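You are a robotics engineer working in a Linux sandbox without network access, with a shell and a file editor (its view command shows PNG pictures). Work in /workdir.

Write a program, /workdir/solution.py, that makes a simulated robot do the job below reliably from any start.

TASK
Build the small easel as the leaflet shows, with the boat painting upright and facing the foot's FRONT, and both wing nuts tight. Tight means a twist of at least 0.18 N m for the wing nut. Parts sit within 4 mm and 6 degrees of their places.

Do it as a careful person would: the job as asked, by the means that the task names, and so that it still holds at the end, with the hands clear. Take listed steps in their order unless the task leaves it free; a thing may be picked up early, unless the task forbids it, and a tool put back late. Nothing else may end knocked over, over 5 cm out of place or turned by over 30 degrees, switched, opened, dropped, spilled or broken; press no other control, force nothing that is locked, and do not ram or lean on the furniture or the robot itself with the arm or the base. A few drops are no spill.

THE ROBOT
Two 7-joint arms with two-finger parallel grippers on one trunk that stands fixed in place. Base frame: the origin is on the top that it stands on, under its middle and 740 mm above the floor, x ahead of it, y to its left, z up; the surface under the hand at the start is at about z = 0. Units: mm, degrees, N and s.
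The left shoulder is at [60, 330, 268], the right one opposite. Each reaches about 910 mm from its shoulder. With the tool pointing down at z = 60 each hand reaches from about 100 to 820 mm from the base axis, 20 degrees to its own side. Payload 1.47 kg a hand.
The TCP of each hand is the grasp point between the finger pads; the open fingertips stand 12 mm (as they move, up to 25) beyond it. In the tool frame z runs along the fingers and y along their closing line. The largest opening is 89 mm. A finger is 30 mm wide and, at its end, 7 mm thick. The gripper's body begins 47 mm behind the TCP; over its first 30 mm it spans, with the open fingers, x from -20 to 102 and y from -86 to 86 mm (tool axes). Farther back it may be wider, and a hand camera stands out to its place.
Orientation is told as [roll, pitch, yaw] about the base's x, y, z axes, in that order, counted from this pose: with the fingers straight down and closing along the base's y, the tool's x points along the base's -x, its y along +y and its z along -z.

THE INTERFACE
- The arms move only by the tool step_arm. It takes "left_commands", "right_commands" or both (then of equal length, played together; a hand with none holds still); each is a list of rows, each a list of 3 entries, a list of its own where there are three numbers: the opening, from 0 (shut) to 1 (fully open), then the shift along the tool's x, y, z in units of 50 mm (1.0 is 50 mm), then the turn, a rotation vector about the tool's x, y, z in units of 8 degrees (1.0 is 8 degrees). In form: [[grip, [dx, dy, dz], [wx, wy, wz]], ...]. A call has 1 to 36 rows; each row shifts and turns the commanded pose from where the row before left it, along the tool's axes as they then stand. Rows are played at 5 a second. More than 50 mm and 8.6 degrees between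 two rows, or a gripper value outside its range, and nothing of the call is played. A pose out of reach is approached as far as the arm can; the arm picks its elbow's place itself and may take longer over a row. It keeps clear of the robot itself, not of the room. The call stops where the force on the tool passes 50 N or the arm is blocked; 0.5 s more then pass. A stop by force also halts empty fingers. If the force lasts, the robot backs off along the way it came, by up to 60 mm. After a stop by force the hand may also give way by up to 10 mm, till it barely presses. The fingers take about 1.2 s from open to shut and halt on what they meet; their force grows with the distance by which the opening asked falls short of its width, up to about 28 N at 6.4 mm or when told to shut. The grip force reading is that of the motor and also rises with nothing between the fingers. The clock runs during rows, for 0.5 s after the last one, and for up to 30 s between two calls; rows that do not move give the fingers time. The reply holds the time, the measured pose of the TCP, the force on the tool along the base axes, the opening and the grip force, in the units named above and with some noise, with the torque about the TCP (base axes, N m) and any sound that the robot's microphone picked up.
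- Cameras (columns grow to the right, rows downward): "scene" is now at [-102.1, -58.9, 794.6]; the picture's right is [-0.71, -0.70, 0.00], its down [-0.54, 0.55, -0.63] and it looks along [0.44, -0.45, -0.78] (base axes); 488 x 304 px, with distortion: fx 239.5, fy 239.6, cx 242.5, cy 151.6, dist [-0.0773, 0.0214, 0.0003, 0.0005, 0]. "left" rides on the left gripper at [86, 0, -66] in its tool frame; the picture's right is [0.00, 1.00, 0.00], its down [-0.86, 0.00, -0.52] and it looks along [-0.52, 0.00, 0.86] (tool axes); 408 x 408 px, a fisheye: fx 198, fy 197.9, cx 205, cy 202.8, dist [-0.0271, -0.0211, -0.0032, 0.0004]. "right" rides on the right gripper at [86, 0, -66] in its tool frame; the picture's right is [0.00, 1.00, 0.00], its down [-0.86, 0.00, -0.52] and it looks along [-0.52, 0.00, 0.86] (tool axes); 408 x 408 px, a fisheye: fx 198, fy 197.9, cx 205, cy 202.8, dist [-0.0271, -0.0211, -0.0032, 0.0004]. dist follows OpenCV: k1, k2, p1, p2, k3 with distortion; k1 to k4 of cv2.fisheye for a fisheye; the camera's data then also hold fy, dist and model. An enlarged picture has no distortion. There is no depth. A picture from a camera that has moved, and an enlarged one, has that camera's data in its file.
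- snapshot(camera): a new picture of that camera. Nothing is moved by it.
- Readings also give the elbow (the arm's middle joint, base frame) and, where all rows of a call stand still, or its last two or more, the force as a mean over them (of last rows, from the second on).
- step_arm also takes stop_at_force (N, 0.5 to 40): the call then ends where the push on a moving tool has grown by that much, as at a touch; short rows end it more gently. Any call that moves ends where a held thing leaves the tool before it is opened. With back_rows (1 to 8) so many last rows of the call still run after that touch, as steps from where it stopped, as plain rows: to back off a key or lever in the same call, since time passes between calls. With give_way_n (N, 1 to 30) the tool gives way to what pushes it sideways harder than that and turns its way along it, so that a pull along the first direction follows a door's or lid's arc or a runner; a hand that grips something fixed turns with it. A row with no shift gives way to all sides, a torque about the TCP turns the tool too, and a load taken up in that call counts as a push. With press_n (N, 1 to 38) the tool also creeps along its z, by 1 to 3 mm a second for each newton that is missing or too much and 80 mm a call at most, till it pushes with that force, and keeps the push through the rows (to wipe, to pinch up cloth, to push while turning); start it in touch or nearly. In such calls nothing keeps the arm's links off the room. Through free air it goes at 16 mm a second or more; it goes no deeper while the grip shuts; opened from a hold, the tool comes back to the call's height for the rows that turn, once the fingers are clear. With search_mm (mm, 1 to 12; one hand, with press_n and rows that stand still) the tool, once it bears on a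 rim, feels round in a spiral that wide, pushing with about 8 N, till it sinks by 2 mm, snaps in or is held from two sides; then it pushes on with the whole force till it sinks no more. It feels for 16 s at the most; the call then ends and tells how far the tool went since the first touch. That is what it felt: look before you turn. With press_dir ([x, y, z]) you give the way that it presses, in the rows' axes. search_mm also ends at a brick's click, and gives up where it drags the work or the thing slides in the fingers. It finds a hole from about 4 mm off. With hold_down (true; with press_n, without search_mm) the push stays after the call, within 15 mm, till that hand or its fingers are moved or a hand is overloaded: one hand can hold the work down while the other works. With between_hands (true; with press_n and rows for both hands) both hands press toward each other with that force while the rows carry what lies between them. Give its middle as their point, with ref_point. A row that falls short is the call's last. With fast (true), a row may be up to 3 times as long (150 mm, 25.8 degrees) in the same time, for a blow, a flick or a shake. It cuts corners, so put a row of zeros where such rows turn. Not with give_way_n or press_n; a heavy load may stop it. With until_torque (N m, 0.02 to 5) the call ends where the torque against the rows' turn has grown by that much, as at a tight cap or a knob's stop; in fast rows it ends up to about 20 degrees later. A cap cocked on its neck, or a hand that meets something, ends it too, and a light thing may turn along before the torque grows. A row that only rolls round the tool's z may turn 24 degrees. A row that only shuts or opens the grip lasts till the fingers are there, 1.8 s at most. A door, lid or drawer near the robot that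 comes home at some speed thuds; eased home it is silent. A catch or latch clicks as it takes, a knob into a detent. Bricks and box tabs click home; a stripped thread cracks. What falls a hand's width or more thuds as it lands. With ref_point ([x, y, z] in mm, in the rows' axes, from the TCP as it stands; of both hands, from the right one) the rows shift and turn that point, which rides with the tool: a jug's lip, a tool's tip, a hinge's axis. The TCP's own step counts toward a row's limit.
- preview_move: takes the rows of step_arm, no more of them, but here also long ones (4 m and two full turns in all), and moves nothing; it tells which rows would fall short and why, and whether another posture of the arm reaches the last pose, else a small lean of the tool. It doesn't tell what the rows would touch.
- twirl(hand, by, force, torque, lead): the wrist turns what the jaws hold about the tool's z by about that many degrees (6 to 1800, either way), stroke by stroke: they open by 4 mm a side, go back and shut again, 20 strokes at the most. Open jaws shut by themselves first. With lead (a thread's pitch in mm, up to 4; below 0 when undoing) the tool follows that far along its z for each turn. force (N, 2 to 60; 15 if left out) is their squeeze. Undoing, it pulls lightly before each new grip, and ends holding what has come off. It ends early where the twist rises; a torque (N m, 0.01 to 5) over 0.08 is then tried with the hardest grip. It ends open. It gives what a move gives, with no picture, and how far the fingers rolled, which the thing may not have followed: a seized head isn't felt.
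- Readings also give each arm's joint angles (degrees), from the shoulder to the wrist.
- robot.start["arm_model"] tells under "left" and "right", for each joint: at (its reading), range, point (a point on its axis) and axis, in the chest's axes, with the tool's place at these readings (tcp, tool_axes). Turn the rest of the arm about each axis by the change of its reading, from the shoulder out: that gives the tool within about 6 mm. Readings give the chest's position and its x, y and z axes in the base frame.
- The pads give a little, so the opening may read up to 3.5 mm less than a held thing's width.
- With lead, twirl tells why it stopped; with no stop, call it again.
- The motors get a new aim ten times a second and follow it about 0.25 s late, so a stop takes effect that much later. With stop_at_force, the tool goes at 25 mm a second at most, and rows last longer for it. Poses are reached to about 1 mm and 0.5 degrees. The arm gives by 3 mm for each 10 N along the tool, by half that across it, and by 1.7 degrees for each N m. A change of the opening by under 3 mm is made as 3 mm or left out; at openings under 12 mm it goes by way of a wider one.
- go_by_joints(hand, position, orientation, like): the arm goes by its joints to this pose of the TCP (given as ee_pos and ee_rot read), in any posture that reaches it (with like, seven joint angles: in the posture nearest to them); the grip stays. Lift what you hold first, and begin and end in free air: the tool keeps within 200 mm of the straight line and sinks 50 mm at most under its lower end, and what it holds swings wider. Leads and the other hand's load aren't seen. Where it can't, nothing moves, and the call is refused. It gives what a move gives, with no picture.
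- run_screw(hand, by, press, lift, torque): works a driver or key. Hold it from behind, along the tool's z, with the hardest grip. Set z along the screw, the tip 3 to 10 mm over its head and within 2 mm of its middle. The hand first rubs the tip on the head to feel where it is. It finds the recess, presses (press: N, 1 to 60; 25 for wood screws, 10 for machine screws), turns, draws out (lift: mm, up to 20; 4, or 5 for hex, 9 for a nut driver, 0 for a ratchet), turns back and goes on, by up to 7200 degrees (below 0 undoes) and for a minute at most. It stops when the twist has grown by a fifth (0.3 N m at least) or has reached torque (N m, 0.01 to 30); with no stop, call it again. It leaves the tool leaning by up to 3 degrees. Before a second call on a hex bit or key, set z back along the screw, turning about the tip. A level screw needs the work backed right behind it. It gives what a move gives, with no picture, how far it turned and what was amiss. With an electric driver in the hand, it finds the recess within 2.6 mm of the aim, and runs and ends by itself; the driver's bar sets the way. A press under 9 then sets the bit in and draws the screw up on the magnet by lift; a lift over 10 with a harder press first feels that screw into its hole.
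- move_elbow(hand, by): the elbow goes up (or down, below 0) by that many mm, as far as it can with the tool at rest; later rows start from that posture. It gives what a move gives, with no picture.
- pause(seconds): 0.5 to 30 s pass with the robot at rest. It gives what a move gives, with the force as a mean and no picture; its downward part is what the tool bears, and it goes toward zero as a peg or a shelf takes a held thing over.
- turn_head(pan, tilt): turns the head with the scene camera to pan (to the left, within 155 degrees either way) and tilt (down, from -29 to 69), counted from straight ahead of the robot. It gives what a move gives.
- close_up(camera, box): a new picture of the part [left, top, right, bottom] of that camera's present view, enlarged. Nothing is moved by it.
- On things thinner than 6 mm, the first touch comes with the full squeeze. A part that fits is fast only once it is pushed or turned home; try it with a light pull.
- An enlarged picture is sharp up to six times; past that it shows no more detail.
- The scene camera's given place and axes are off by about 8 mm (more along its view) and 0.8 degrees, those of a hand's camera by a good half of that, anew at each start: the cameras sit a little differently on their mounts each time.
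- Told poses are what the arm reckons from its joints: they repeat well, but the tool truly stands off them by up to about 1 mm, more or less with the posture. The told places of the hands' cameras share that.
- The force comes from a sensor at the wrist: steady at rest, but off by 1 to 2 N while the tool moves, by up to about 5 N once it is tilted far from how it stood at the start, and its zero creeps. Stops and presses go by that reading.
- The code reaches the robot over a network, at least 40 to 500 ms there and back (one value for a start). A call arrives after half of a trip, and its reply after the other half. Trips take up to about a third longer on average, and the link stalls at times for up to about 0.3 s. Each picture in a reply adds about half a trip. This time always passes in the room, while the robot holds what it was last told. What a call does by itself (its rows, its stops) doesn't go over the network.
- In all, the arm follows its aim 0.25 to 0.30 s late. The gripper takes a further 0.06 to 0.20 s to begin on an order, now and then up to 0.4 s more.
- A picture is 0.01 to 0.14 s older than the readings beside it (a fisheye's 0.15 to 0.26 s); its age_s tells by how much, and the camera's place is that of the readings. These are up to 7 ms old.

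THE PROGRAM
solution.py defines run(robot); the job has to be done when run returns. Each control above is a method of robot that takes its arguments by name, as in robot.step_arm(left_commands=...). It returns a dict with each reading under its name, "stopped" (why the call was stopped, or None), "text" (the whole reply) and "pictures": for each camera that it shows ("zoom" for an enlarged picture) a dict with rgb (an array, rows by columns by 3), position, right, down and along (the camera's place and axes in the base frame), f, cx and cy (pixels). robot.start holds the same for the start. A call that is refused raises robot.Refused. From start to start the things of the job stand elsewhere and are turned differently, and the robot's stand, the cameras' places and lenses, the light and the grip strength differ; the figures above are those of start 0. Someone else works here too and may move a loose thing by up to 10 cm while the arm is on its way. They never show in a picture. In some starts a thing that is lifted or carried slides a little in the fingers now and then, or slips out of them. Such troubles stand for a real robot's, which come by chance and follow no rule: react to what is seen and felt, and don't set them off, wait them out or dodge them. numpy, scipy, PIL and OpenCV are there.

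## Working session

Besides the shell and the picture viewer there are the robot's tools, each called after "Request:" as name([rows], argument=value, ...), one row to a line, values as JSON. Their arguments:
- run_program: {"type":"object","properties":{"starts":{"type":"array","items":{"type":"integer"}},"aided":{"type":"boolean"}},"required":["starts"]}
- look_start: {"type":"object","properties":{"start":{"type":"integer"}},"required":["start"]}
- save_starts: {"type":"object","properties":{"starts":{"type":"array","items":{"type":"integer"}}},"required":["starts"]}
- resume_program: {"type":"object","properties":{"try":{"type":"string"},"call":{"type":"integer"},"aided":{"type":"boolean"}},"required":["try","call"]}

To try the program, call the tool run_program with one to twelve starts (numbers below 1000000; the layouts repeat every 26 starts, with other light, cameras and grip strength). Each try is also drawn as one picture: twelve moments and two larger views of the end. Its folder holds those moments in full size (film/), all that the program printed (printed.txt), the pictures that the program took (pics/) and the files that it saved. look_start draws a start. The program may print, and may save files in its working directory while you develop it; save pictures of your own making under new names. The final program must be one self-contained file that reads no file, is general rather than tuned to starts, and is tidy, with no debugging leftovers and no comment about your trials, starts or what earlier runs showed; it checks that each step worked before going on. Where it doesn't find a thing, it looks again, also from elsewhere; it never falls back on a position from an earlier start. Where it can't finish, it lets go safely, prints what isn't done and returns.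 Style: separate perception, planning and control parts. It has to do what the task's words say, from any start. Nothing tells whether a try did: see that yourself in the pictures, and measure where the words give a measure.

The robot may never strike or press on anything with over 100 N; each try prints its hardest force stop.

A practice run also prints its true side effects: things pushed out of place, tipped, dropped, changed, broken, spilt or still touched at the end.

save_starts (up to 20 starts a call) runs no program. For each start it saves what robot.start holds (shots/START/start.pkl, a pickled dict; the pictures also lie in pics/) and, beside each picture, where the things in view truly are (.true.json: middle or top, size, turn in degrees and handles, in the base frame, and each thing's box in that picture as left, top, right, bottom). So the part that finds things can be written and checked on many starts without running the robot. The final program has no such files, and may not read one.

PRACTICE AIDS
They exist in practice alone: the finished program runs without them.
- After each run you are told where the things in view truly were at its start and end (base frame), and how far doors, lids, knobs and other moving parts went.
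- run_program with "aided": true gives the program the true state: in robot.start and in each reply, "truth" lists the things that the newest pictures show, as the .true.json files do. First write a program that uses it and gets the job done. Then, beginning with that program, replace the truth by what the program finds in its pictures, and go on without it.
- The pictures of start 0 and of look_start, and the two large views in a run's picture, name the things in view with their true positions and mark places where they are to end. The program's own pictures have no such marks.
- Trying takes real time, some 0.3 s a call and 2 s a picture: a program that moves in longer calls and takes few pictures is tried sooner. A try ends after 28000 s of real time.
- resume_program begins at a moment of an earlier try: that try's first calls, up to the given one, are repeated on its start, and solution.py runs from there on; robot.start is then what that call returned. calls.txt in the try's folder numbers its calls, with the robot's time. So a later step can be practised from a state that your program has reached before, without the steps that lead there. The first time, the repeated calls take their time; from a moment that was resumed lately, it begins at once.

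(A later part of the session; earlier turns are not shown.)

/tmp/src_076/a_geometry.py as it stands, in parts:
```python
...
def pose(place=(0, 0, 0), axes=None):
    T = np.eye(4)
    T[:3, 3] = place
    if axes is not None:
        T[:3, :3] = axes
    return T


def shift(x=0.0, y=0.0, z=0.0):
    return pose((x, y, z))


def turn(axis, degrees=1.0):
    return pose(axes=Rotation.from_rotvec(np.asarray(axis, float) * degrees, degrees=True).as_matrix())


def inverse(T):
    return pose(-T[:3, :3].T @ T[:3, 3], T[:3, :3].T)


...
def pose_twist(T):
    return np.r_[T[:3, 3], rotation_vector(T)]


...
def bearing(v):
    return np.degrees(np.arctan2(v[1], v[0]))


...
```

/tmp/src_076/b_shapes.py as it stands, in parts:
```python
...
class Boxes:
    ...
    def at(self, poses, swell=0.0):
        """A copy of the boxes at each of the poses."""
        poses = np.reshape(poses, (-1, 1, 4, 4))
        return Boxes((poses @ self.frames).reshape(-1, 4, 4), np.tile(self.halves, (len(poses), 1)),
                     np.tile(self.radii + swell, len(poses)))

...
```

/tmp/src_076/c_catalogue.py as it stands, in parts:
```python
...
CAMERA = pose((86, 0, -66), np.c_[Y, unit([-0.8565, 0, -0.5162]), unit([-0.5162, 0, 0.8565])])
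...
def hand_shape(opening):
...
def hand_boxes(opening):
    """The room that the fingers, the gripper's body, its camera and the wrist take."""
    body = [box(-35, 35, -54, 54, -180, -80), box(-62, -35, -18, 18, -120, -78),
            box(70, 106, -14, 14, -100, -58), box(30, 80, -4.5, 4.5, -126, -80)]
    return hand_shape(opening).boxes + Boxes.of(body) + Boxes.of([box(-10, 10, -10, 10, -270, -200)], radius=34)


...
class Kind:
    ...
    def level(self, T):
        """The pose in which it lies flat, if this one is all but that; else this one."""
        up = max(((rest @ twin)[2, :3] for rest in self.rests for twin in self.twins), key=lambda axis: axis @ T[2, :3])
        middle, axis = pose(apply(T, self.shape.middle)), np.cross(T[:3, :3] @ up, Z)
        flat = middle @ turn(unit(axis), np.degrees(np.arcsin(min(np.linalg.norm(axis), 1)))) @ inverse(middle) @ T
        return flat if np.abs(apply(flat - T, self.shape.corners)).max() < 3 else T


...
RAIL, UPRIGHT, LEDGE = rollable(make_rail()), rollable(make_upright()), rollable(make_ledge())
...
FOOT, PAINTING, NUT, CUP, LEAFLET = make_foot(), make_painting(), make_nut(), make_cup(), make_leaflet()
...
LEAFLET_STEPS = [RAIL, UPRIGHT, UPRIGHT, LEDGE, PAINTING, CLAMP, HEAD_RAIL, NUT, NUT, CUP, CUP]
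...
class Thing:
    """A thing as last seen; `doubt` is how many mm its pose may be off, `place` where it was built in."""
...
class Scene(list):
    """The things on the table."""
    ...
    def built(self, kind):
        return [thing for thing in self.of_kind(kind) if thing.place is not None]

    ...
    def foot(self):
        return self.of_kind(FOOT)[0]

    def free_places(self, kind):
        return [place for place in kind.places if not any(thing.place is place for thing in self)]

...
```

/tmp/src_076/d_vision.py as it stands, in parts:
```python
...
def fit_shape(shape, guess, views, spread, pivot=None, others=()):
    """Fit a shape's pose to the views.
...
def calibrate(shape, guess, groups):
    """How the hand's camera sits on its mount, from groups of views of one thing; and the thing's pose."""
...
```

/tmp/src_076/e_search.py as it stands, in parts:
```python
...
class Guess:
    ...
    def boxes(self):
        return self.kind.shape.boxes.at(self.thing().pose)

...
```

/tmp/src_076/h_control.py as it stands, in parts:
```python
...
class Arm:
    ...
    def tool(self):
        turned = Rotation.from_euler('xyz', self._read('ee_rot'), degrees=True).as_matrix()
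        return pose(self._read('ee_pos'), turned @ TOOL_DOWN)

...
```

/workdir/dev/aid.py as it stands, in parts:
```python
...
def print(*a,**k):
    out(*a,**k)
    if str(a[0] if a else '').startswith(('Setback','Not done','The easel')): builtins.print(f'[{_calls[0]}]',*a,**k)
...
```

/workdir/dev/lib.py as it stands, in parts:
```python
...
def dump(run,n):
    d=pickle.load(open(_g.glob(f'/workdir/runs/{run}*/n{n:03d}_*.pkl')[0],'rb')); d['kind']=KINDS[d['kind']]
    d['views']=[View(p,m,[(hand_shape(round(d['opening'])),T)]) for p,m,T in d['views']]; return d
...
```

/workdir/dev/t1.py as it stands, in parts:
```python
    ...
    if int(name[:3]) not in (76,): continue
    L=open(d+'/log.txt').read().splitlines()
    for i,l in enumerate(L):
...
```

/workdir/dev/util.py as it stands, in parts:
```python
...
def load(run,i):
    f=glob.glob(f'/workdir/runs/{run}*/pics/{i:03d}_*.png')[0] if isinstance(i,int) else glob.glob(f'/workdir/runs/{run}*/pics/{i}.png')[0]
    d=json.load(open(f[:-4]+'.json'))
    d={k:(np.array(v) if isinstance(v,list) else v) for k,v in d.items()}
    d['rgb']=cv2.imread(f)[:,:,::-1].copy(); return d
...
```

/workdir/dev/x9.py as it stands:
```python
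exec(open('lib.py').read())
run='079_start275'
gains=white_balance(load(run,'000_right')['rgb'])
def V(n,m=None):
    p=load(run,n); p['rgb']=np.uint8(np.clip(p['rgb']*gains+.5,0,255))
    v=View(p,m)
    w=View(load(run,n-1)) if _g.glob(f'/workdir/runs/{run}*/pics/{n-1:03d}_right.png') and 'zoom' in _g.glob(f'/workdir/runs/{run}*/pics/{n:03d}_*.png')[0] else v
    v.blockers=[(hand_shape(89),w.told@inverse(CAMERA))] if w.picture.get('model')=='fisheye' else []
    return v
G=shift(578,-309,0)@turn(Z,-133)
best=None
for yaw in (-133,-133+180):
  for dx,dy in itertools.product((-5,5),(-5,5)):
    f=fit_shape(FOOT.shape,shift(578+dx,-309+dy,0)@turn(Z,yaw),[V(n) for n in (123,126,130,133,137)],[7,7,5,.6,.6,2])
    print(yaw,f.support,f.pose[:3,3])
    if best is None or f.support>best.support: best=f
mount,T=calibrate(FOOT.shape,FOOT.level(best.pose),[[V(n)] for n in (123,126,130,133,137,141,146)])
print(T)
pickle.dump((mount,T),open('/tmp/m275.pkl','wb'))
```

```bash
cd /workdir/dev; sed -n 20,50p src/c_catalogue.py; ls ../runs/079_start282/pics/{1,2}??_*.png | xargs -n1 basename | tr '\n' ' '; python - <<'E'
from util import *
for n in (311,312,318,328,336,345,356,366,373,380,387,395,406,413,423,432,441,455):
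    p=load('079_start282',n); print(n,p['position'],p['along'],p['f'],p['cx'],p['cy'])
E
sed -n 255,300p ../runs/079_start282/calls.txt | tr '\n' ';'
```

```text
    for side in (1, -1):
        hand.add_solid(box_corners(box(-16, 16, side * pad, side * (pad + 7), tip - 48, tip)))
        hand.add_solid(box_corners(box(-16, 16, side * pad, side * (pad + 13), tip - 48, tip - 12)))
        hand.add_solid(box_corners(box(-16, 16, side * (pad + 4), side * (pad + 19), tip - 54, tip - 36)))
        hand.add_solid(box_corners(box(-8, 8, side * (pad + 10), side * (56 + 0.35 * opening), -85, tip - 45)))
    return hand.add_solid(box_corners(box(-26, 26, -54, 54, -80, -44)))


@functools.lru_cache(maxsize=None)
def hand_boxes(opening):
    """The room that the fingers, the gripper's body, its camera and the wrist take."""
    body = [box(-35, 35, -54, 54, -180, -80), box(-62, -35, -18, 18, -120, -78),
            box(70, 106, -14, 14, -100, -58), box(30, 80, -4.5, 4.5, -126, -80)]
    return hand_shape(opening).boxes + Boxes.of(body) + Boxes.of([box(-10, 10, -10, 10, -270, -200)], radius=34)


@dataclass
class Grasp:
    """The tool's pose in the part's frame, the part's width between the pads, and how poor a hold it is."""

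    tool: np.ndarray
    width: float
    cost: float
    closes: bool = True


def pinches(points, across, width, leans, depths, cost=0.0, asides=(0,)):
    """Grasps that close along `across` on each point, the better ones first in each list.

    The tool points down, but for its lean about the closing line, which raises the camera.
    The fingertips end a depth beyond the point, and their middle lies aside of it.
100_right.png 101_zoom.png 105_right.png 106_zoom.png 112_zoom.png 115_zoom.png 119_zoom.png 122_zoom.png 126_zoom.png 130_zoom.png 134_zoom.png 140_right.png 141_zoom.png 148_zoom.png 157_zoom.png 166_right.png 167_zoom.png 173_right.png 174_zoom.png 181_zoom.png 189_zoom.png 190_zoom.png 194_zoom.png 195_zoom.png 198_zoom.png 209_zoom.png 213_right.png 214_zoom.png 222_right.png 223_zoom.png 229_zoom.png 241_zoom.png 244_zoom.png 248_zoom.png 255_zoom.png 259_right.png 260_zoom.png 267_right.png 268_zoom.png 274_zoom.png 286_zoom.png 289_zoom.png 292_zoom.png 311 [293.4 177.3 144.2] [-0.09 -0.51 -0.86] 198.0 205.0 202.8
312 [293.4 177.3 144.2] [-0.09 -0.51 -0.86] 230.9 210.6 251.7
318 [293.3 177.3  89.2] [-0.09 -0.51 -0.86] 154.2 213.3 215.6
328 [ 500.7 -396.4  365.4] [ 0.3   0.43 -0.86] 480.9 527.0 400.4
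336 [ 571.1 -445.2  355.1] [ 0.3   0.43 -0.86] 95.1 203.8 203.8
345 [ 564.1 -452.7  179.9] [ 0.36  0.51 -0.79] 95.1 203.8 203.8
356 [ 561.3 -457.9  173.2] [ 0.39  0.58 -0.71] 95.1 203.8 203.8
366 [ 563.  -456.4  180.3] [ 0.38  0.55 -0.74] 95.1 203.8 203.8
373 [ 562.8 -455.4  183.1] [ 0.38  0.55 -0.75] 95.1 203.8 203.8
380 [ 562.8 -458.8  185.4] [ 0.38  0.55 -0.74] 95.1 203.8 203.8
387 [ 564.1 -456.   187.9] [ 0.38  0.55 -0.74] 95.1 203.8 203.8
395 [ 561.6 -456.1  190.9] [ 0.38  0.55 -0.74] 95.1 203.8 203.8
406 [ 563.3 -459.1  192. ] [ 0.38  0.56 -0.74] 95.1 203.8 203.8
413 [ 561.7 -455.8  194.1] [ 0.4   0.56 -0.73] 95.1 203.8 203.8
423 [ 560.9 -459.5  198.4] [ 0.39  0.56 -0.73] 95.1 203.8 203.8
432 [ 563.9 -459.9  199.6] [ 0.4   0.58 -0.72] 95.1 203.8 203.8
441 [ 559.5 -456.2  203.7] [ 0.4   0.57 -0.72] 95.1 203.8 203.8
455 [295.6 193.8 108.9] [-0.12 -0.68 -0.72] 198.0 205.0 202.8
255 493.4 s pause;256 495.8 s step_arm;257 497.3 s pause;258 498.6 s step_arm;259 500.1 s pause;260 500.6 s close_up;261 502.4 s step_arm;262 509.7 s step_arm;263 511.2 s pause;264 511.7 s snapshot;265 512.5 s close_up;266 516.3 s go_by_joints;267 518.5 s go_by_joints;268 521.4 s step_arm;269 522.9 s pause;270 523.4 s snapshot;271 524.1 s close_up;272 527.4 s step_arm;273 529.0 s step_arm;274 530.5 s pause;275 532.7 s step_arm;276 534.3 s pause;277 534.8 s close_up;278 538.2 s step_arm;279 539.7 s pause;280 541.5 s step_arm;281 544.5 s go_by_joints;282 546.5 s go_by_joints;283 548.4 s go_by_joints;284 550.4 s step_arm;285 551.9 s pause;286 552.5 s close_up;287 553.3 s close_up;288 556.6 s step_arm;289 558.1 s pause;290 558.6 s close_up;291 559.4 s close_up;292 561.8 s step_arm;293 563.5 s pause;294 564.0 s close_up;295 566.6 s step_arm;296 568.9 s step_arm;297 570.4 s pause;298 578.4 s step_arm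;299 580.0 s pause;300 581.3 s step_arm;
```

```bash
cd /workdir/dev; cat > x6.py <<'E'
src=open('x9.py').read().split('G=shift')[0].replace('079_start275','079_start282'); exec(src)
cal=(112,115,119,122,126,130,134)
views=[V(n) for n in cal]
# foot guess from the camera's look
c=views[4]; p=c.told[:3,3]; a=c.told[:3,2]; g=p-a*(p[2]-14)/a[2]; print(g)
best=max((fit_shape(FOOT.shape,shift(g[0],g[1],0)@turn(Z,yaw)@pose(-FOOT.shape.middle*[1,1,0]),views[:5],[7,7,5,.6,.6,4]) for yaw in range(0,360,10)),key=lambda f:f.support)
mount,T=calibrate(FOOT.shape,FOOT.level(best.pose),[[v] for v in views]); print(T[:3,3],bearing(T[:3,0]))
pickle.dump((mount,T),open('/tmp/m282.pkl','wb'))
scene=Scene([Thing(FOOT,FOOT.level(T),.5)])
for kind in LEAFLET_STEPS[:3]:
    pl=scene.free_places(kind)[0]; scene.append(Thing(kind,scene.foot.pose@pl,.5,pl))
for n in (318,336,345,356,366,441):
    v=V(n,mount); tool=v.told@inverse(CAMERA); v.blockers=[(hand_shape(53),tool)]
    res=[]
    for g in LEDGE.grasps[:4]:
        if g.width<50: continue
        for tilt in (-14,-7,0,7,14):
          for dx in (-10,0,10):
            guess=tool@shift(x=dx,z=12)@turn(Y,tilt)@shift(z=-12)@inverse(g.tool)
            f=fit_shape(LEDGE.shape,guess,[v],[6,.7,6,.5,6,.5],tool@shift(z=12))
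            res.append((f.support*f.merit,f,g))
    _,f,g=max(res,key=lambda r:r[0])
    L=inverse(scene.foot.pose)@f.pose
    gaps=[round(hand_boxes(54).at(tool).gaps(u.kind.shape.boxes.at(u.pose)).min(),1) for u in scene.built(UPRIGHT)]
    print(n,round(f.support,2),round(f.merit,2),'hold vs plan',pose_twist(inverse(g.tool)@inverse(f.pose)@tool).round(1),'ledge',L[:3,3].round(1),'tilt',np.degrees(f.pose[2,:2]).round(1),'tool',(inverse(scene.foot.pose)@tool)[:3,3].round(1),np.degrees(tool[2,0]).round(1),gaps)
E
python x6.py
```

```text
[ 613.93 -347.79   14.  ]
calib 7 [ 0.79 -0.08  5.04  0.08 -0.05 -0.08 -0.78  0.03 -2.22 -0.01 -0.01  0.07] [0.2 0.2 0.2 0.3 0.3 0.3 0.1] [np.float64(0.99), np.float64(0.97), np.float64(0.95), np.float64(0.92), np.float64(0.98), np.float64(0.96), np.float64(0.99)]
[ 614.24 -348.98   -0.1 ] 54.9349814533867
318 0.89 0.59 hold vs plan [ 0.9  0.  -0.  -0.1 -0.1  0.1] ledge [152.  521.4  -0.1] tilt [-0.   0.1] tool [168.3 528.9  23.4] -0.1 [np.float64(40.0), np.float64(40.0)]
336 0.84 0.56 hold vs plan [  3.5   0.  -10.1  -0.1  -7.1   0.1] ledge [ -1.1 -19.7 253.7] tilt [-6.9  0. ] tool [-17.4 -19.8 289.4] -0.2 [np.float64(40.0), np.float64(40.0)]
345 0.73 0.47 hold vs plan [  5.4  -0.1 -11.   -0.1 -12.2   0.1] ledge [ -0.9 -18.5  89. ] tilt [-5.  -0.2] tool [-20.2 -18.6 125.2] -7.1 [np.float64(-7.3), np.float64(28.4)]
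356 0.75 0.47 hold vs plan [  4.8  -0.3 -10.8  -0.1 -10.8   0.2] ledge [  3.  -17.   96.3] tilt [2.8 0.4] tool [-20.5 -17.8 129.4] -13.5 [np.float64(-18.1), np.float64(38.6)]
366 0.76 0.46 hold vs plan [  4.8  -0.1 -10.7  -0.1 -10.6   0.1] ledge [  1.6 -19.5  97.9] tilt [ 0.3 -0.1] tool [-20.4 -19.7 131.9] -10.9 [np.float64(-12.9), np.float64(34.4)]
441 0.71 0.46 hold vs plan [  5.7  -0.2 -10.9  -0.1 -13.1   0.1] ledge [  2.1 -16.6 124.4] tilt [-0.1  0.4] tool [-20.6 -17.  158.8] -12.9 [np.float64(-8.6), np.float64(40.0)]
```

```bash
cd /workdir/runs; cat ../dev/aid.py | head -80; grep -l SLID 0[67]*/printed.txt | wc -l; ls -d 0[67]*/ | wc -l; grep -A3 SLID 0[67]*/printed.txt | grep -v "^--" | grep "SLID\|down\|Setback\|put" | cut -c1-200 | head -150
```

```text
NAMES={'canvas clamp':CLAMP,'canvas holder':HOLDER,'dipper cup':CUP,'easel foot':FOOT,'easel ledge':LEDGE,'easel upright':UPRIGHT,'head rail':HEAD_RAIL,'leaflet':LEAFLET,'notched back rail':RAIL,'small boat painting':PAINTING,'wing nut':NUT}
def things_of(tr):
    out=[]
    for t in tr:
        k=NAMES.get(t['name'])
        if k is None: continue
        x,y,z=t['centre']
        if k is LEAFLET: out.append(Thing(k,shift(x,y)@turn(Z,t['yaw']),5)); continue
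        T=k.resting(x,y,t['yaw']+90*(k is UPRIGHT),1 if (k is NUT and t['tilt']>45) else 0)
        if k is PAINTING: T=raised(T,8)
        out.append(Thing(k,T,1.5))
    return out
np.set_printoptions(precision=2,suppress=True,linewidth=170)
_n=[0]
import builtins
def out(*a,**k):
    k.pop('flush',None)
    with open('log.txt','a') as f: builtins.print(*a,file=f,**k)
def print(*a,**k):
    out(*a,**k)
    if str(a[0] if a else '').startswith(('Setback','Not done','The easel')): builtins.print(f'[{_calls[0]}]',*a,**k)
def draw(view,items,k=1.5,others=()):
    im=cv2.resize(view.rgb,None,fx=k,fy=k,interpolation=cv2.INTER_CUBIC)
    for sh,T in items:
        sc=EdgeScan(view,sh,T,T,2,others)
        if sc.count:
            for p,o in zip(sc.pixels,sc.outline): cv2.circle(im,tuple(np.round((p*k+(k-1)/2)*8).astype(int)),7,(0,255,0) if o else (0,128,255),-1,cv2.LINE_AA,3)
    return im
KINDS=[FOOT,RAIL,UPRIGHT,LEDGE,PAINTING,CLAMP,HEAD_RAIL,NUT,CUP,HOLDER,LEAFLET]
DUMP=True; RESUME=None; _B=[None]; _calls=[0]
class Spy:
    def __init__(s,r): s._r=r; s.start=r.start; s.Refused=r.Refused
    def __getattr__(s,k):
        f=getattr(s._r,k)
        def g(**a):
            try: return f(**a)
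            finally: _calls[0]+=1
        return g
def checkpoint():
    import pickle
    b=_B[0]
    if b is None: return
    d=dict(things=[(KINDS.index(t.kind),t.pose,t.doubt,None if t.place is None else [i for i,P in enumerate(t.kind.places) if P is t.place][0]) for t in b.scene],
      mount=b.arm.mount,grip=b.arm.grip,held=None if b.held is None else b.scene.index(b.held),hold=None if b.hold is None else vars(b.hold),
      extra={k:v for k,v in vars(b).items() if isinstance(v,(np.ndarray,float,int))},table=b.planner.ground,gains=b.arm.gains,lens={k:v for k,v in b.arm.lens.picture.items() if k!='rgb'})
    with open('ck.pkl','ab') as f: pickle.dump((_calls[0],d),f)
def restore(robot,d):
    robot.start['pictures']={'right':dict(d['lens'],rgb=np.zeros((408,408,3),np.uint8)),'left':dict(d['lens'],rgb=np.zeros((408,408,3),np.uint8))}
    b=Builder(robot); _B[0]=b
    b.scene+=[Thing(KINDS[k],T,dd,None if p is None else KINDS[k].places[p]) for k,T,dd,p in d['things']]
    b.arm.gains=d.get('gains',np.ones(3)); b.arm.mount,b.arm.grip=d['mount'],d['grip']; vars(b).update(d['extra'])
    if d['table'] is not None: b.planner.ground=d['table']
    if d['held'] is not None: b.held,b.hold=b.scene[d['held']],Grasp(**d['hold'])
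    return b
def note(tag,*a):
    checkpoint(); out(f'[{_calls[0]}]',end=' ')
    if len(a)>1 and isinstance(a[1],Fit):
        th,fit,views=a[:3]; P=a[3] if len(a)>3 else pose(th.middle); sh=a[4] if len(a)>4 else th.kind.shape
        _n[0]+=1
        out(f'{tag}#{_n[0]}',th.kind.name,'sup %.2f n %d'%(fit.support,fit.points),pose_twist(inverse(P)@fit.pose@inverse(th.pose)@P),flush=True)
        if tag in('hold','SLID') and DUMP:
            for t in _B[0].arm.readings.get('truth',[]):
                if NAMES.get(t['name']) is th.kind and np.linalg.norm(t['centre']-th.middle)<20: print('    truth-fit',(t['centre']-apply(fit.pose,th.kind.shape.middle))@P[:3,:3])
        if DUMP:
            import pickle; pickle.dump(dict(kind=KINDS.index(th.kind),guess=th.pose,fit=fit.pose,pivot=P,views=[(v.picture,v.mount,v.blockers[0][1] if v.blockers else None) for v in views],opening=_B[0].arm.opening),open(f'n{_n[0]:03d}_{tag}.pkl','wb'))
        ims=[draw(v,[(sh,fit.pose)]) for v in views[:4]]
        if ims: cv2.imwrite(f'n{_n[0]:03d}_{tag}.jpg',np.hstack(ims)[:,:,::-1])
    else: out(tag,*[round(float(x),2) if isinstance(x,(float,np.floating)) else x for x in a],flush=True)
def aided_setup(robot):
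    """both arms up, left parked, things from the truth"""
    robot=Spy(robot)
    if RESUME:
        import pickle,base64; _calls[0],d=pickle.loads(base64.b64decode(RESUME)); return restore(robot,d)
    b=_B[0]=Builder(robot); L=Arm(robot,'left'); tr={}
    def add(r):
        for t in r.get('truth',[]): tr[(t['name'],round(t['centre'][0]/10),round(t['centre'][1]/10))]=t
    add(robot.start)
    L.glide(raised(L.tool,50)); L.swing(PARKED)
    b.arm.readings=L.readings; b.arm.glide(raised(b.arm.tool,50))
0
109
```

```bash
cd /workdir/runs; grep -l SLID 0[4567]*/log.txt | wc -l; ls 0[4567]*/log.txt | wc -l; grep -A4 SLID 0[567]*/log.txt | grep -v "^--" | grep "SLID\|down\|Setback\|put" | sed 's/\/log.txt//' | cut -c1-170 | head -170
```

```text
124
141
050_start141:[301] SLID#9 upright sup 0.99 n 123 [-0.04  0.12 -1.62 -0.19  1.05  0.02]
050_start141-down 5 0 5 believed [ 4.39 -0.83 20.29 -0.2   0.09  0.  ] true-believed middle [-0.06  0.18  2.06] tilt 2 foot [-1.02 -0.36 -0.24] 0.1 [-0.5 -0.2 -0.7]
050_start141:[309] SLID#11 upright sup 0.99 n 123 [-0.03  0.36 -2.01 -0.2   1.69  0.02]
050_start141-down 5 0 5 believed [ 4.85 -0.06 20.19 -0.2   0.09  0.  ] true-believed middle [-0.52 -0.59  2.16] tilt 3 foot [-1.02 -0.36 -0.24] 0.1 [-0.6 -0.1 -0.1]
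050_start141:[317] SLID#13 upright sup 1.00 n 124 [ 0.03 -0.07 -1.49 -0.22  1.96  0.02]
050_start141-down 5 0 5 believed [ 4.52 -1.48 20.19 -0.2   0.16  0.07] true-believed middle [-0.84 -0.03  2.16] tilt 3 foot [-1.02 -0.36 -0.24] 0.1 [-0.5 -0.1 -0.3]
050_start141:[325] SLID#15 upright sup 0.99 n 123 [-0.05 -0.14 -2.57 -0.21  3.06  0.02]
050_start141-down 3 0 5 believed [ 2.18 -0.44 19.6  -0.2   0.09  0.  ] true-believed middle [-0.07 -0.04  2.76] tilt 4 foot [-1.02 -0.36 -0.24] 0.1 [-0.3 -0.1 -0.4]
050_start141:[333] SLID#17 upright sup 1.00 n 124 [-0.05 -0.05 -2.3  -0.31  3.17  0.  ]
050_start141-down 2.5 0 5 believed [ 2.33 -0.18 19.69 -0.2   0.09  0.  ] true-believed middle [-0.23 -0.3   2.66] tilt 5 foot [-1.02 -0.36 -0.24] 0.1 [-0.5 -0.1 -0.7]
050_start141:[341] SLID#19 upright sup 1.00 n 124 [-0.02  0.06 -2.35 -0.27  3.8   0.01]
050_start141-down 2 0 5 believed [ 1.61 -0.8  19.8  -0.2   0.09  0.  ] true-believed middle [-0.88 -0.02  2.56] tilt 5 foot [-1.02 -0.36 -0.24] 0.1 [-0.4 -0.1 -0.1]
050_start141:[349] SLID#21 upright sup 1.00 n 124 [-0.03  0.27 -2.52 -0.28  4.51  0.  ]
050_start141-down 1.5 0 5 believed [ 1.53 -0.35 19.58  0.    0.02  0.03] true-believed middle [-0.14  0.8   2.77] tilt 6 foot [-1.02 -0.36 -0.24] 0.1 [-0.6 -0.3  0. ]
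050_start141:[357] SLID#23 upright sup 1.00 n 124 [ 0.09  0.12 -2.98 -0.2   5.25 -0.  ]
050_start141-down 1 0 5 believed [ 0.79 -0.83 19.54 -0.1   0.02  0.03] true-believed middle [0.09 0.21 2.82] tilt 7 foot [-1.02 -0.36 -0.24] 0.1 [-0.7 -0.3 -0.3]
050_start141:[365] SLID#25 upright sup 0.99 n 123 [ 0.11  0.13 -2.67 -0.28  6.    0.  ]
050_start141-down 0.5 0 5 believed [ 0.45 -0.41 19.18  0.    0.02  0.03] true-believed middle [-0.43  0.51  3.17] tilt 8 foot [-1.02 -0.36 -0.24] 0.1 [-0.5 -0.1 -0.6]
050_start141:[373] SLID#27 upright sup 0.99 n 123 [ 0.11  0.05 -3.27 -0.34  7.34  0.02]
050_start141-down 0 0 5 believed [-0.08 -0.32 18.78  0.    0.02  0.03] true-believed middle [-0.76  0.93  2.57] tilt 10 foot [-1.02 -0.36 -0.24] 0.1 [-0.4 -0.2  0. ]
050_start141:[381] SLID#29 upright sup 0.98 n 122 [ 0.07 -0.06 -3.2  -0.3   8.6   0.02]
052_start142:[305] SLID#24 back rail sup 0.98 n 52 [ 0.01 -0.23  3.46 -0.02 -2.84 -0.04]
052_start142-[310] down [ 0.07  0.48 12.92  0.18 -0.16  0.17] [-0.2 -0.2 -0.4] [ 0.04 -0.02  0.02] True
052_start142:[313] SLID#25 back rail sup 0.95 n 57 [ 0.52  0.34  1.01  0.03 -0.94 -0.05]
052_start142-[317] down [ 0.11  0.12  0.53  0.11 -0.02  0.32] [-0.3 -0.3  1.6] [0.18 0.05 0.03] True
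052_start142:[531] SLID#52 painting sup 1.00 n 69 [-0.74 -0.6   1.16 -0.16  0.17 -0.12]
052_start142-[536] down [-0.52 -0.58  4.65 -0.16  0.13 -0.03] [-0.2 -0.2 -1.3] [ 0.04 -0.01  0.02] True
052_start142:[539] SLID#53 painting sup 0.99 n 74 [-0.48  0.07  3.37  0.06  1.3  -0.01]
052_start142-[543] down [-0.57 -1.28 -0.45  0.   -0.07  0.38] [-1.3 -1.1  3.9] [0.15 0.25 0.01] False
052_start142:[581] SLID#60 canvas clamp sup 0.98 n 102 [ 0.66  0.12  4.37 -0.04  0.74 -0.15]
052_start142-[586] down [-0.95 -1.22 -1.19 -0.06  0.44 -0.2 ] [-0.3 -0.5  2.3] [-0.05 -0.04  0.03] False
052_start142:[624] SLID#67 head rail sup 1.00 n 75 [-0.07  0.4   2.57 -0.    0.78 -0.16]
052_start142-[631] down [-1.07 -0.28 -1.23 -0.1   0.58 -0.33] [-0.2 -0.2  3.9] [-0.19 -0.12  0.01] False
052_start142:[913] SLID#86 dipper cup sup 0.77 n 111 [-0.29  0.04  0.08 -0.26  1.55  0.  ]
052_start143:[502] SLID#50 head rail sup 0.93 n 69 [ 0.26 -0.26  1.38 -0.01 -0.9  -0.03]
052_start143-[507] down [-0.11  0.45  0.64 -0.21  0.2   0.1 ] [-0.2  0.3  0.3] [-0.06 -0.02  0.  ] True
052_start143:[590] SLID#58 wing nut sup 0.96 n 49 [ 0.06 -0.43  1.64 -0.02 -0.83 -0.04]
052_start143-[595] down [ 0.1  -0.11  1.04 -0.23  0.03  0.09] [-0.4  0.2  0.4] [-0.07 -0.09 -0.01] True
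052_start144:[246] SLID#12 back rail sup 0.93 n 50 [-0.   -0.54  3.7  -0.06 -6.46 -0.  ]
052_start144-[251] down [ 0.28 -0.27 10.59 -0.04 -0.26  0.16] [ 0.1 -0.1  0.1] [ 0.04  0.   -0.02] True
052_start144-[258] down [-0.05 -0.12 10.44  0.06 -0.    0.4 ] [0.6 0.4 0.7] [-0.02  0.12 -0.06] True
052_start144:[394] SLID#29 back rail sup 0.65 n 61 [ 0.52 -0.31 -1.2  -0.03 -3.65 -0.05]
052_start144-[399] down [ 0.16 -0.32 17.74  0.03  0.15 -0.02] [0.  0.  0.1] [-0.01  0.01 -0.01] True
052_start144-[406] down [-0.14 -0.06 15.34  0.03  0.03  0.19] [-0.2  0.2 -0.1] [-0.03  0.   -0.01] True
052_start144:[409] SLID#31 back rail sup 0.67 n 63 [ 0.11  0.11 -4.97 -0.02 -7.04  0.13]
052_start144-[417] down [-1.07 -0.64 17.38  0.04  0.29 -0.23] [-0.5  0.   1.1] [ 0.01 -0.08  0.01] True
052_start144:[420] SLID#32 back rail sup 0.68 n 67 [-0.18  0.03  0.27 -0.01 -7.3   0.06]
052_start144-[428] down [-0.43  0.77 22.39  0.05  0.49 -0.39] [ 0.  -0.4  1.1] [ 0.03  0.   -0.01] True
052_start144:[431] SLID#33 back rail sup 0.81 n 54 [ 0.05 -0.16  1.67 -0.02 -1.6  -0.05]
052_start144-[435] down [-1.43 -0.27 21.49  0.07  0.49  0.15] [-0.2 -0.1 -0.1] [-0.02  0.   -0.03] True
052_start144-[442] down [ 0.12 -0.49 20.15  0.16  0.64 -0.49] [ 0.  -0.4 -0.1] [0.01 0.02 0.  ] True
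052_start144:[445] SLID#35 back rail sup 0.82 n 53 [ 0.04 -0.14  0.65 -0.03 -1.76 -0.03]
052_start144-[451] down [-0.46  0.15 19.38  0.    0.08  0.41] [0.  0.1 0.3] [-0.03  0.05 -0.02] True
052_start144:[552] SLID#45 back rail sup 0.92 n 49 [ 0.47 -0.53  2.27 -0.07 -7.05  0.03]
052_start144-[557] down [ 0.73  0.48 21.57 -0.03 -0.25  0.14] [-0.4  0.3 -0.5] [0.03 0.   0.02] True
052_start144-[564] down [-0.24  0.29 21.39 -0.03 -0.01  0.46] [-0.6  0.  -0.2] [-0.01 -0.08 -0.01] True
052_start144:[574] SLID#48 back rail sup 0.96 n 49 [-0.55 -0.01 -0.58  0.   -2.62 -0.04]
052_start144-[578] down [ 0.19  1.06 10.14  0.05 -0.11 -0.16] [0.  0.2 1.6] [ 0.01  0.13 -0.01] True
052_start144-[585] down [-0.45  0.2   9.48  0.16 -0.22  0.05] [ 0.3 -0.9  0.6] [ 0.04 -0.03 -0.05] True
052_start144:[694] SLID#62 back rail sup 0.65 n 60 [ 0.35 -0.39 -0.52 -0.04 -3.16 -0.04]
052_start144-[699] down [-0.46 -0.29 15.16  0.04 -0.16 -0.16] [0.  0.3 0. ] [-0.05  0.02  0.  ] True
052_start144:[702] SLID#63 back rail sup 0.64 n 65 [ 0.22  0.41 -4.48  0.04 -6.73  0.01]
052_start144-[710] down [-1.75  0.28 15.81  0.19  0.41  0.4 ] [-0.1  0.4  0.8] [-0.02 -0.03  0.  ] True
052_start144:[713] SLID#64 back rail sup 0.61 n 58 [-0.08 -0.24 -0.46 -0.01 -6.79 -0.11]
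052_start144-[721] down [-1.06 -0.34 15.39  0.02  0.42 -0.26] [-0.3 -0.5  1.5] [-0.02 -0.1   0.01] True
052_start144:[724] SLID#65 back rail sup 0.78 n 80 [-0.16  0.22 12.71  0.03  3.65  0.01]
052_start144-[730] down [ 0.5   0.15  7.69  0.09  0.17 -0.1 ] [-0.2  0.1  0. ] [-0.04  0.01 -0.02] True
052_start144:[733] SLID#66 back rail sup 0.89 n 54 [-0.15 -0.23 -4.49 -0.02 -0.21  0.01]
052_start144-[737] down [-0.94  0.23  7.71  0.2   0.46 -0.03] [ 1.  -0.3  2.4] [ 0.05 -0.2  -0.03] True
052_start144:[740] SLID#67 back rail sup 0.90 n 65 [-0.09  0.15 -1.8   0.01 -0.49  0.  ]
052_start144-[746] down [-0.25 -0.97  8.68 -0.2   0.27 -0.43] [-0.2 -0.9  1.4] [ 0.04 -0.09  0.  ] True
052_start144:[749] SLID#68 back rail sup 0.85 n 63 [-0.21 -0.02 -0.12 -0.    0.65 -0.01]
052_start144-[753] down [-1.21  0.54  9.41  0.19  0.41 -0.02] [ 0.6 -0.1  1.9] [ 0.03 -0.13 -0.02] True
052_start144:[765] SLID#70 back rail sup 0.92 n 58 [ 0.01  0.06 -1.05  0.01  0.08  0.01]
052_start144-[769] down [-0.02  0.44  9.96 -0.08  0.34 -0.11] [-0.4  0.   1.5] [ 0.   -0.14 -0.01] True
052_start144-[776] down [-0.96  0.53 10.02  0.23  0.21 -0.2 ] [ 0.6 -0.1  1.4] [ 0.04 -0.15 -0.02] True
052_start144:[849] SLID#79 back rail sup 1.00 n 52 [-0.36 -0.5   1.92 -0.04 -6.44  0.02]
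052_start144-[854] down [-0.21 -0.64  9.53 -0.06 -0.04 -0.01] [-0.1 -0.2  0.5] [ 0.01 -0.01 -0.01] True
052_start144-[861] down [-0.04 -0.53  9.54 -0.05 -0.05 -0.02] [-0.2 -0.1  0.4] [-0.01 -0.07 -0.04] True
052_start145:[342] SLID#35 ledge sup 0.66 n 313 [ 0.01  0.25  3.74  0.07  2.29 -0.19]
052_start145:[381] SLID#41 painting sup 0.97 n 100 [-0.52 -0.02  0.05  0.02  0.22 -0.05]
052_start145:[498] SLID#61 wing nut sup 0.96 n 61 [-0.   -0.42  0.52  0.01  0.87  0.04]
052_start146:[212] SLID#13 back rail sup 1.00 n 60 [-0.05  0.1   0.68  0.01  1.57 -0.08]
052_start146-[216] down [-0.19 -0.39 10.88 -0.1   0.    0.57] [ 0.3 -0.1  0.2] [ 0.02  0.06 -0.03] True
052_start146:[658] SLID#68 wing nut sup 0.98 n 62 [-0.   -0.69  1.18  0.01  0.17  0.01]
052_start146-[663] down [-0.38 -0.41 -0.81 -0.09 -0.17  0.12] [0.  0.4 4.1] [-0.13  0.14 -0.01] False
052_start147:[575] SLID#63 wing nut sup 0.98 n 62 [-0.21  0.79 -0.42 -0.03  0.52 -0.07]
052_start147-[580] down [-0.48  0.14  0.47  0.13  0.22  0.08] [ 0.3  0.2 -0.2] [0.23 0.09 0.03] True
052_start148:[149] SLID#5 back rail sup 0.92 n 60 [ 1.56  0.31 -0.58  0.04  4.13  0.01]
052_start148-[153] down [-0.4  -0.    6.81 -0.    0.03  0.09] [ 0.6 -0.1  0.7] [-0.04 -0.06 -0.02] True
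052_start148:[156] SLID#6 back rail sup 0.93 n 56 [ 0.71 -0.19 -1.83 -0.03  2.82 -0.09]
052_start148-[160] down [-0.59 -1.39  7.3   0.13  0.15 -0.21] [-0.1  0.1 -0.1] [-0.04 -0.03  0.01] True
052_start148:[163] SLID#7 back rail sup 0.87 n 65 [ 0.65 -0.17 -1.58 -0.05  3.14 -0.05]
052_start148-[167] down [ 0.04 -0.26  8.59 -0.02  0.09 -0.19] [-0.4  0.4  1.1] [-0.07 -0.1   0.  ] True
052_start148:[170] SLID#8 back rail sup 0.87 n 73 [-3.95  0.37  0.95  0.03  3.91  0.  ]
052_start148-[174] down [-0.45 -0.81 12.37 -0.14  0.    0.48] [-0.4 -0.5  0.7] [0.03 0.09 0.05] True
052_start148-[181] down [ 0.12 -1.55 12.03 -0.17 -0.   -0.21] [0.1 0.1 1.3] [0.04 0.16 0.03] True
052_start148:[191] SLID#11 back rail sup 0.94 n 81 [-0.21 -0.13 -0.57 -0.06 -2.61  0.04]
052_start148-[195] down [-0.53 -1.7  12.16  0.08 -0.05  0.23] [0.5 0.1 0.1] [-0.04 -0.01  0.01] True
052_start148-[202] down [ 0.24 -0.48  7.19 -0.2   0.03 -0.21] [ 0.  -0.3  1. ] [ 0.04  0.04 -0.02] True
052_start148:[205] SLID#13 back rail sup 0.94 n 70 [ 0.03 -0.06  0.21 -0.05 -4.29  0.02]
052_start148-[209] down [-0.98  0.03 -0.73 -0.15 -0.05  0.3 ] [-0.2  0.   0.6] [-0.03 -0.01  0.  ] True
052_start156:[192] SLID#8 back rail sup 0.94 n 50 [ 0.12 -0.3   3.17 -0.04 -1.73  0.09]
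052_start156-[197] down [-0.46  0.11  0.55  0.04 -0.33 -0.25] [0.  0.4 0.2] [-0.03 -0.06  0.  ] True
052_start156:[198] SLID#9 back rail sup 1.00 n 59 [-0.03  0.18  1.06  0.02  0.01  0.09]
052_start156:[231] SLID#14 upright sup 0.96 n 119 [-0.01  0.65  0.34 -0.07 -0.81 -0.01]
052_start156-[235] down [ 0.25  0.28  0.27  0.32 -0.16 -0.04] [-0.1  0.5  0.2] [0.06 0.08 0.02] True
052_start156:[271] SLID#20 upright sup 0.99 n 123 [-0.09 -0.14  3.09 -0.09 -0.59 -0.  ]
052_start156-[276] down [-0.18  0.37  0.13 -0.11  0.15 -0.1 ] [-0.5 -0.2  0.1] [-0.05 -0.09  0.05] True
052_start156:[317] SLID#28 ledge sup 0.53 n 248 [ 0.09 -0.34  5.04 -0.    0.91  0.04]
052_start156:[497] SLID#49 head rail sup 0.95 n 72 [ 0.23 -0.38  2.86 -0.    0.21  0.07]
052_start156-[502] down [-0.93  1.29 -1.21  0.2   0.31  0.11] [-1.1  0.2  4.4] [-0.02  0.    0.  ] False
052_start156:[687] SLID#61 wing nut sup 1.00 n 60 [-0.16 -0.59  0.9  -0.04 -0.03  0.02]
052_start156-[692] down [ 0.87  0.88 -0.47  0.24 -0.03 -0.22] [-2.3  0.4  5. ] [ 0.06 -0.05  0.  ] False
053_start0:[28] SLID#3 painting sup 0.92 n 61 [-0.48 -0.14  7.48 -0.02  0.92  0.01]
056_start0:[364] SLID#9 back rail sup 0.90 n 81 [-0.52  0.    0.95 -0.03  0.54 -0.25]
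056_start0-[388] put [-0.47  0.16 -0.1   0.2  -0.   -0.1 ] [0.5 0.5 0.2]
056_start0:[427] SLID#15 back rail sup 0.93 n 56 [ 0.59  0.14  0.56  0.02 -1.17  0.  ]
056_start0-[431] down [ 0.12 -0.82 11.33 -0.    0.21  0.43] [0.4 0.7 1. ] [-0.1   0.19 -0.06] True
056_start0:[849] SLID#48 painting sup 0.97 n 71 [-0.31 -0.12  0.92 -0.01  0.04  0.02]
056_start0:[1321] SLID#78 wing nut sup 1.00 n 65 [-1.05 -0.32  1.1  -0.06 -0.37  0.19]
056_start0-[1326] down [ 0.49  0.1  -0.34  0.06 -0.07 -0.14] [0.1 0.9 0.1] [-0.24  0.19 -0.02] True
056_start0:[1327] SLID#79 wing nut sup 1.00 n 67 [-0.01 -0.07  0.36 -0.01  0.5   0.11]
057_start0:[1582] SLID#3 dipper cup sup 0.89 n 129 [-0.35 -0.36  0.42  0.47  0.72  0.02]
057_start0-[1586] put [-0.13 -0.18  0.55 -0.06 -0.12 -0.2 ] [-0.8  0.2 -2.7]
058_start149:[168] SLID#8 back rail sup 0.98 n 57 [ 0.38 -0.11 -0.51 -0.03 -1.95  0.23]
058_start149-[177] down [-0.46  0.12  0.51  0.12 -0.05  0.18] [ 0.5 -0.5  1. ] [ 0.12  0.11 -0.01] True
058_start149:[254] SLID#21 upright sup 0.81 n 100 [-0.02 -0.07 -0.49 -0.03  1.11  0.01]
058_start150:[133] SLID#4 back rail sup 0.89 n 49 [-0.76  0.32  2.45  0.04 -0.   -0.04]
058_start150-[138] down [ 0.28  0.65 11.34  0.06 -0.   -0.28] [-0.6  0.  -0.4] [ 0.01 -0.1  -0.01] True
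058_start150:[141] SLID#5 back rail sup 0.94 n 49 [-0.22  0.14  1.04  0.02 -1.19 -0.09]
058_start150-[147] down [-0.48  0.42 10.19 -0.05 -0.09  0.3 ] [ 0.6 -0.2  0.3] [-0.03 -0.08 -0.02] True
058_start150:[157] SLID#7 back rail sup 1.00 n 50 [-0.9  -0.06  1.18 -0.01  2.68 -0.01]
058_start150-[161] down [-0.16  0.25  7.08  0.05 -0.2  -0.16] [-0.4 -0.1 -0.2] [ 0.01 -0.07  0.  ] True
058_start150-[168] down [-0.75 -0.07  6.02  0.05 -0.23  0.42] [-0.6  0.1 -0.4] [ 0.   -0.1  -0.01] True
058_start150:[171] SLID#9 back rail sup 1.00 n 50 [-0.33  0.18 -0.11  0.01 -1.88  0.03]
058_start150-[175] down [-0.1  -1.   -1.99 -0.26  0.2  -0.41] [-1.2  0.1  3.6] [-0.24 -0.24  0.  ] False
058_start150:[178] SLID#10 back rail sup 1.00 n 53 [ 0.05 -0.39 -1.7  -0.03 -0.55 -0.11]
058_start150:[210] SLID#15 upright sup 1.00 n 121 [-2.54  0.82  1.29 -0.03 -0.02 -0.04]
058_start150-[215] down [ 0.38  0.96 -0.52 -0.08 -0.09 -0.15] [-0.4  0.3  0. ] [ 0.05 -0.08 -0.01] True
058_start150:[216] SLID#16 upright sup 0.78 n 94 [-0.   -0.21 -0.86 -0.04  1.46  0.02]
058_start150:[249] SLID#21 upright sup 1.00 n 125 [-2.65 -0.1   2.13  0.02 -0.17 -0.01]
058_start150-[254] down [ 0.19  1.05 -0.83  0.27 -0.02  0.01] [-0.8 -0.1  0.6] [-0.02 -0.04  0.05] True
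058_start150:[350] SLID#37 painting sup 0.97 n 73 [-0.52 -0.06  2.41 -0.01  0.33 -0.05]
058_start150-[355] down [-0.21 -0.36 -0.99 -0.11 -0.13 -0.07] [-1.3 -0.4  3.8] [0.05 0.07 0.03] False
058_start150:[358] SLID#38 painting sup 0.98 n 71 [-0.4  -0.04 -0.68  0.08  0.3  -0.05]
058_start150:[431] SLID#51 head rail sup 1.00 n 75 [ 0.03  0.29  2.16  0.    0.39 -0.12]
058_start150-[436] down [ 0.62  1.17 -0.91  0.3  -0.29 -0.06] [-0.9  0.4  4.6] [-0.12 -0.09  0.  ] False
058_start150:[477] SLID#58 wing nut sup 1.00 n 65 [-1.19 -0.43  2.24 -0.    0.22  0.04]
058_start150:[586] SLID#63 wing nut sup 1.00 n 64 [-0.51 -0.28  0.58 -0.03  0.94  0.03]
058_start150-[591] down [ 0.17 -0.27  1.16 -0.03 -0.24  0.27] [-0.8  1.4  0.1] [ 0.11 -0.04  0.  ] True
058_start151:[140] SLID#3 canvas clamp sup 1.00 n 106 [ 1.7  -0.04  3.67  0.01  0.19  0.02]
058_start151-[144] put [ 0.57  0.08  0.24  0.09  0.19 -0.12] [0.1 0.4 0.1]
058_start151:[187] SLID#9 back rail sup 1.00 n 53 [ 0.27  0.07  0.2   0.   -1.    0.12]
058_start151-[191] down [-0.76  0.38 11.05 -0.05  0.09  0.3 ] [ 0.1 -0.1 -0.6] [0.01 0.04 0.  ] True
058_start151-[198] down [-0.98 -0.33 -0.98  0.06  0.47 -0.28] [-0.1 -0.3  3.1] [0.15 0.23 0.04] False
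058_start151:[276] SLID#22 upright sup 1.00 n 126 [ 0.12  0.14  3.73  0.06  0.71 -0.03]
058_start151-[281] down [ 0.34  0.69 -0.34  0.19 -0.06 -0.2 ] [-0.2  0.4  0. ] [-0.03  0.02  0.  ] True
058_start152:[163] SLID#8 back rail sup 0.98 n 52 [ 0.37  0.65  0.55  0.07 -2.5   0.02]
058_start152-[168] down [ 0.41  0.1   1.42  0.13  0.   -0.03] [ 1.1 -0.1  0.8] [ 0.1  -0.07  0.  ] True
058_start152:[169] SLID#9 back rail sup 1.00 n 52 [-0.    0.23  1.12  0.03 -0.03  0.07]
058_start152:[316] SLID#22 upright sup 0.97 n 138 [ 0.01  0.22  4.12 -0.03 -2.48 -0.01]
058_start152-[321] down [ 0.17  1.53 -0.67  0.28  0.09 -0.14] [-0.2 -2.  -1.1] [ 0.09 -0.2   0.24] True
058_start152:[399] SLID#35 painting sup 0.94 n 111 [-1.14 -0.42  1.52 -0.03  0.26  0.05]
058_start152-[404] down [-0.05  0.11 -1.02  0.06 -0.06 -0.01] [-0.4 -0.7  2.9] [0.16 0.11 0.02] False
058_start153:[260] SLID#5 back rail sup 1.00 n 53 [ 0.11 -0.14  1.73 -0.02 -0.63  0.05]
058_start153-[264] down [-0.32 -0.34 -1.78 -0.25 -0.59  0.23] [-1.3 -0.6  3.6] [ 0.24  0.12 -0.07] False
058_start153:[439] SLID#33 painting sup 1.00 n 63 [-0.36 -0.29  2.07 -0.07  0.43  0.08]
058_start153-[444] down [ 0.77  0.2  -2.41  0.13 -0.23  0.14] [-1.1 -0.5  2.9] [0.09 0.   0.01] False
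058_start153:[447] SLID#34 painting sup 1.00 n 71 [-0.54  0.22 -1.89  0.04  0.32  0.01]
```

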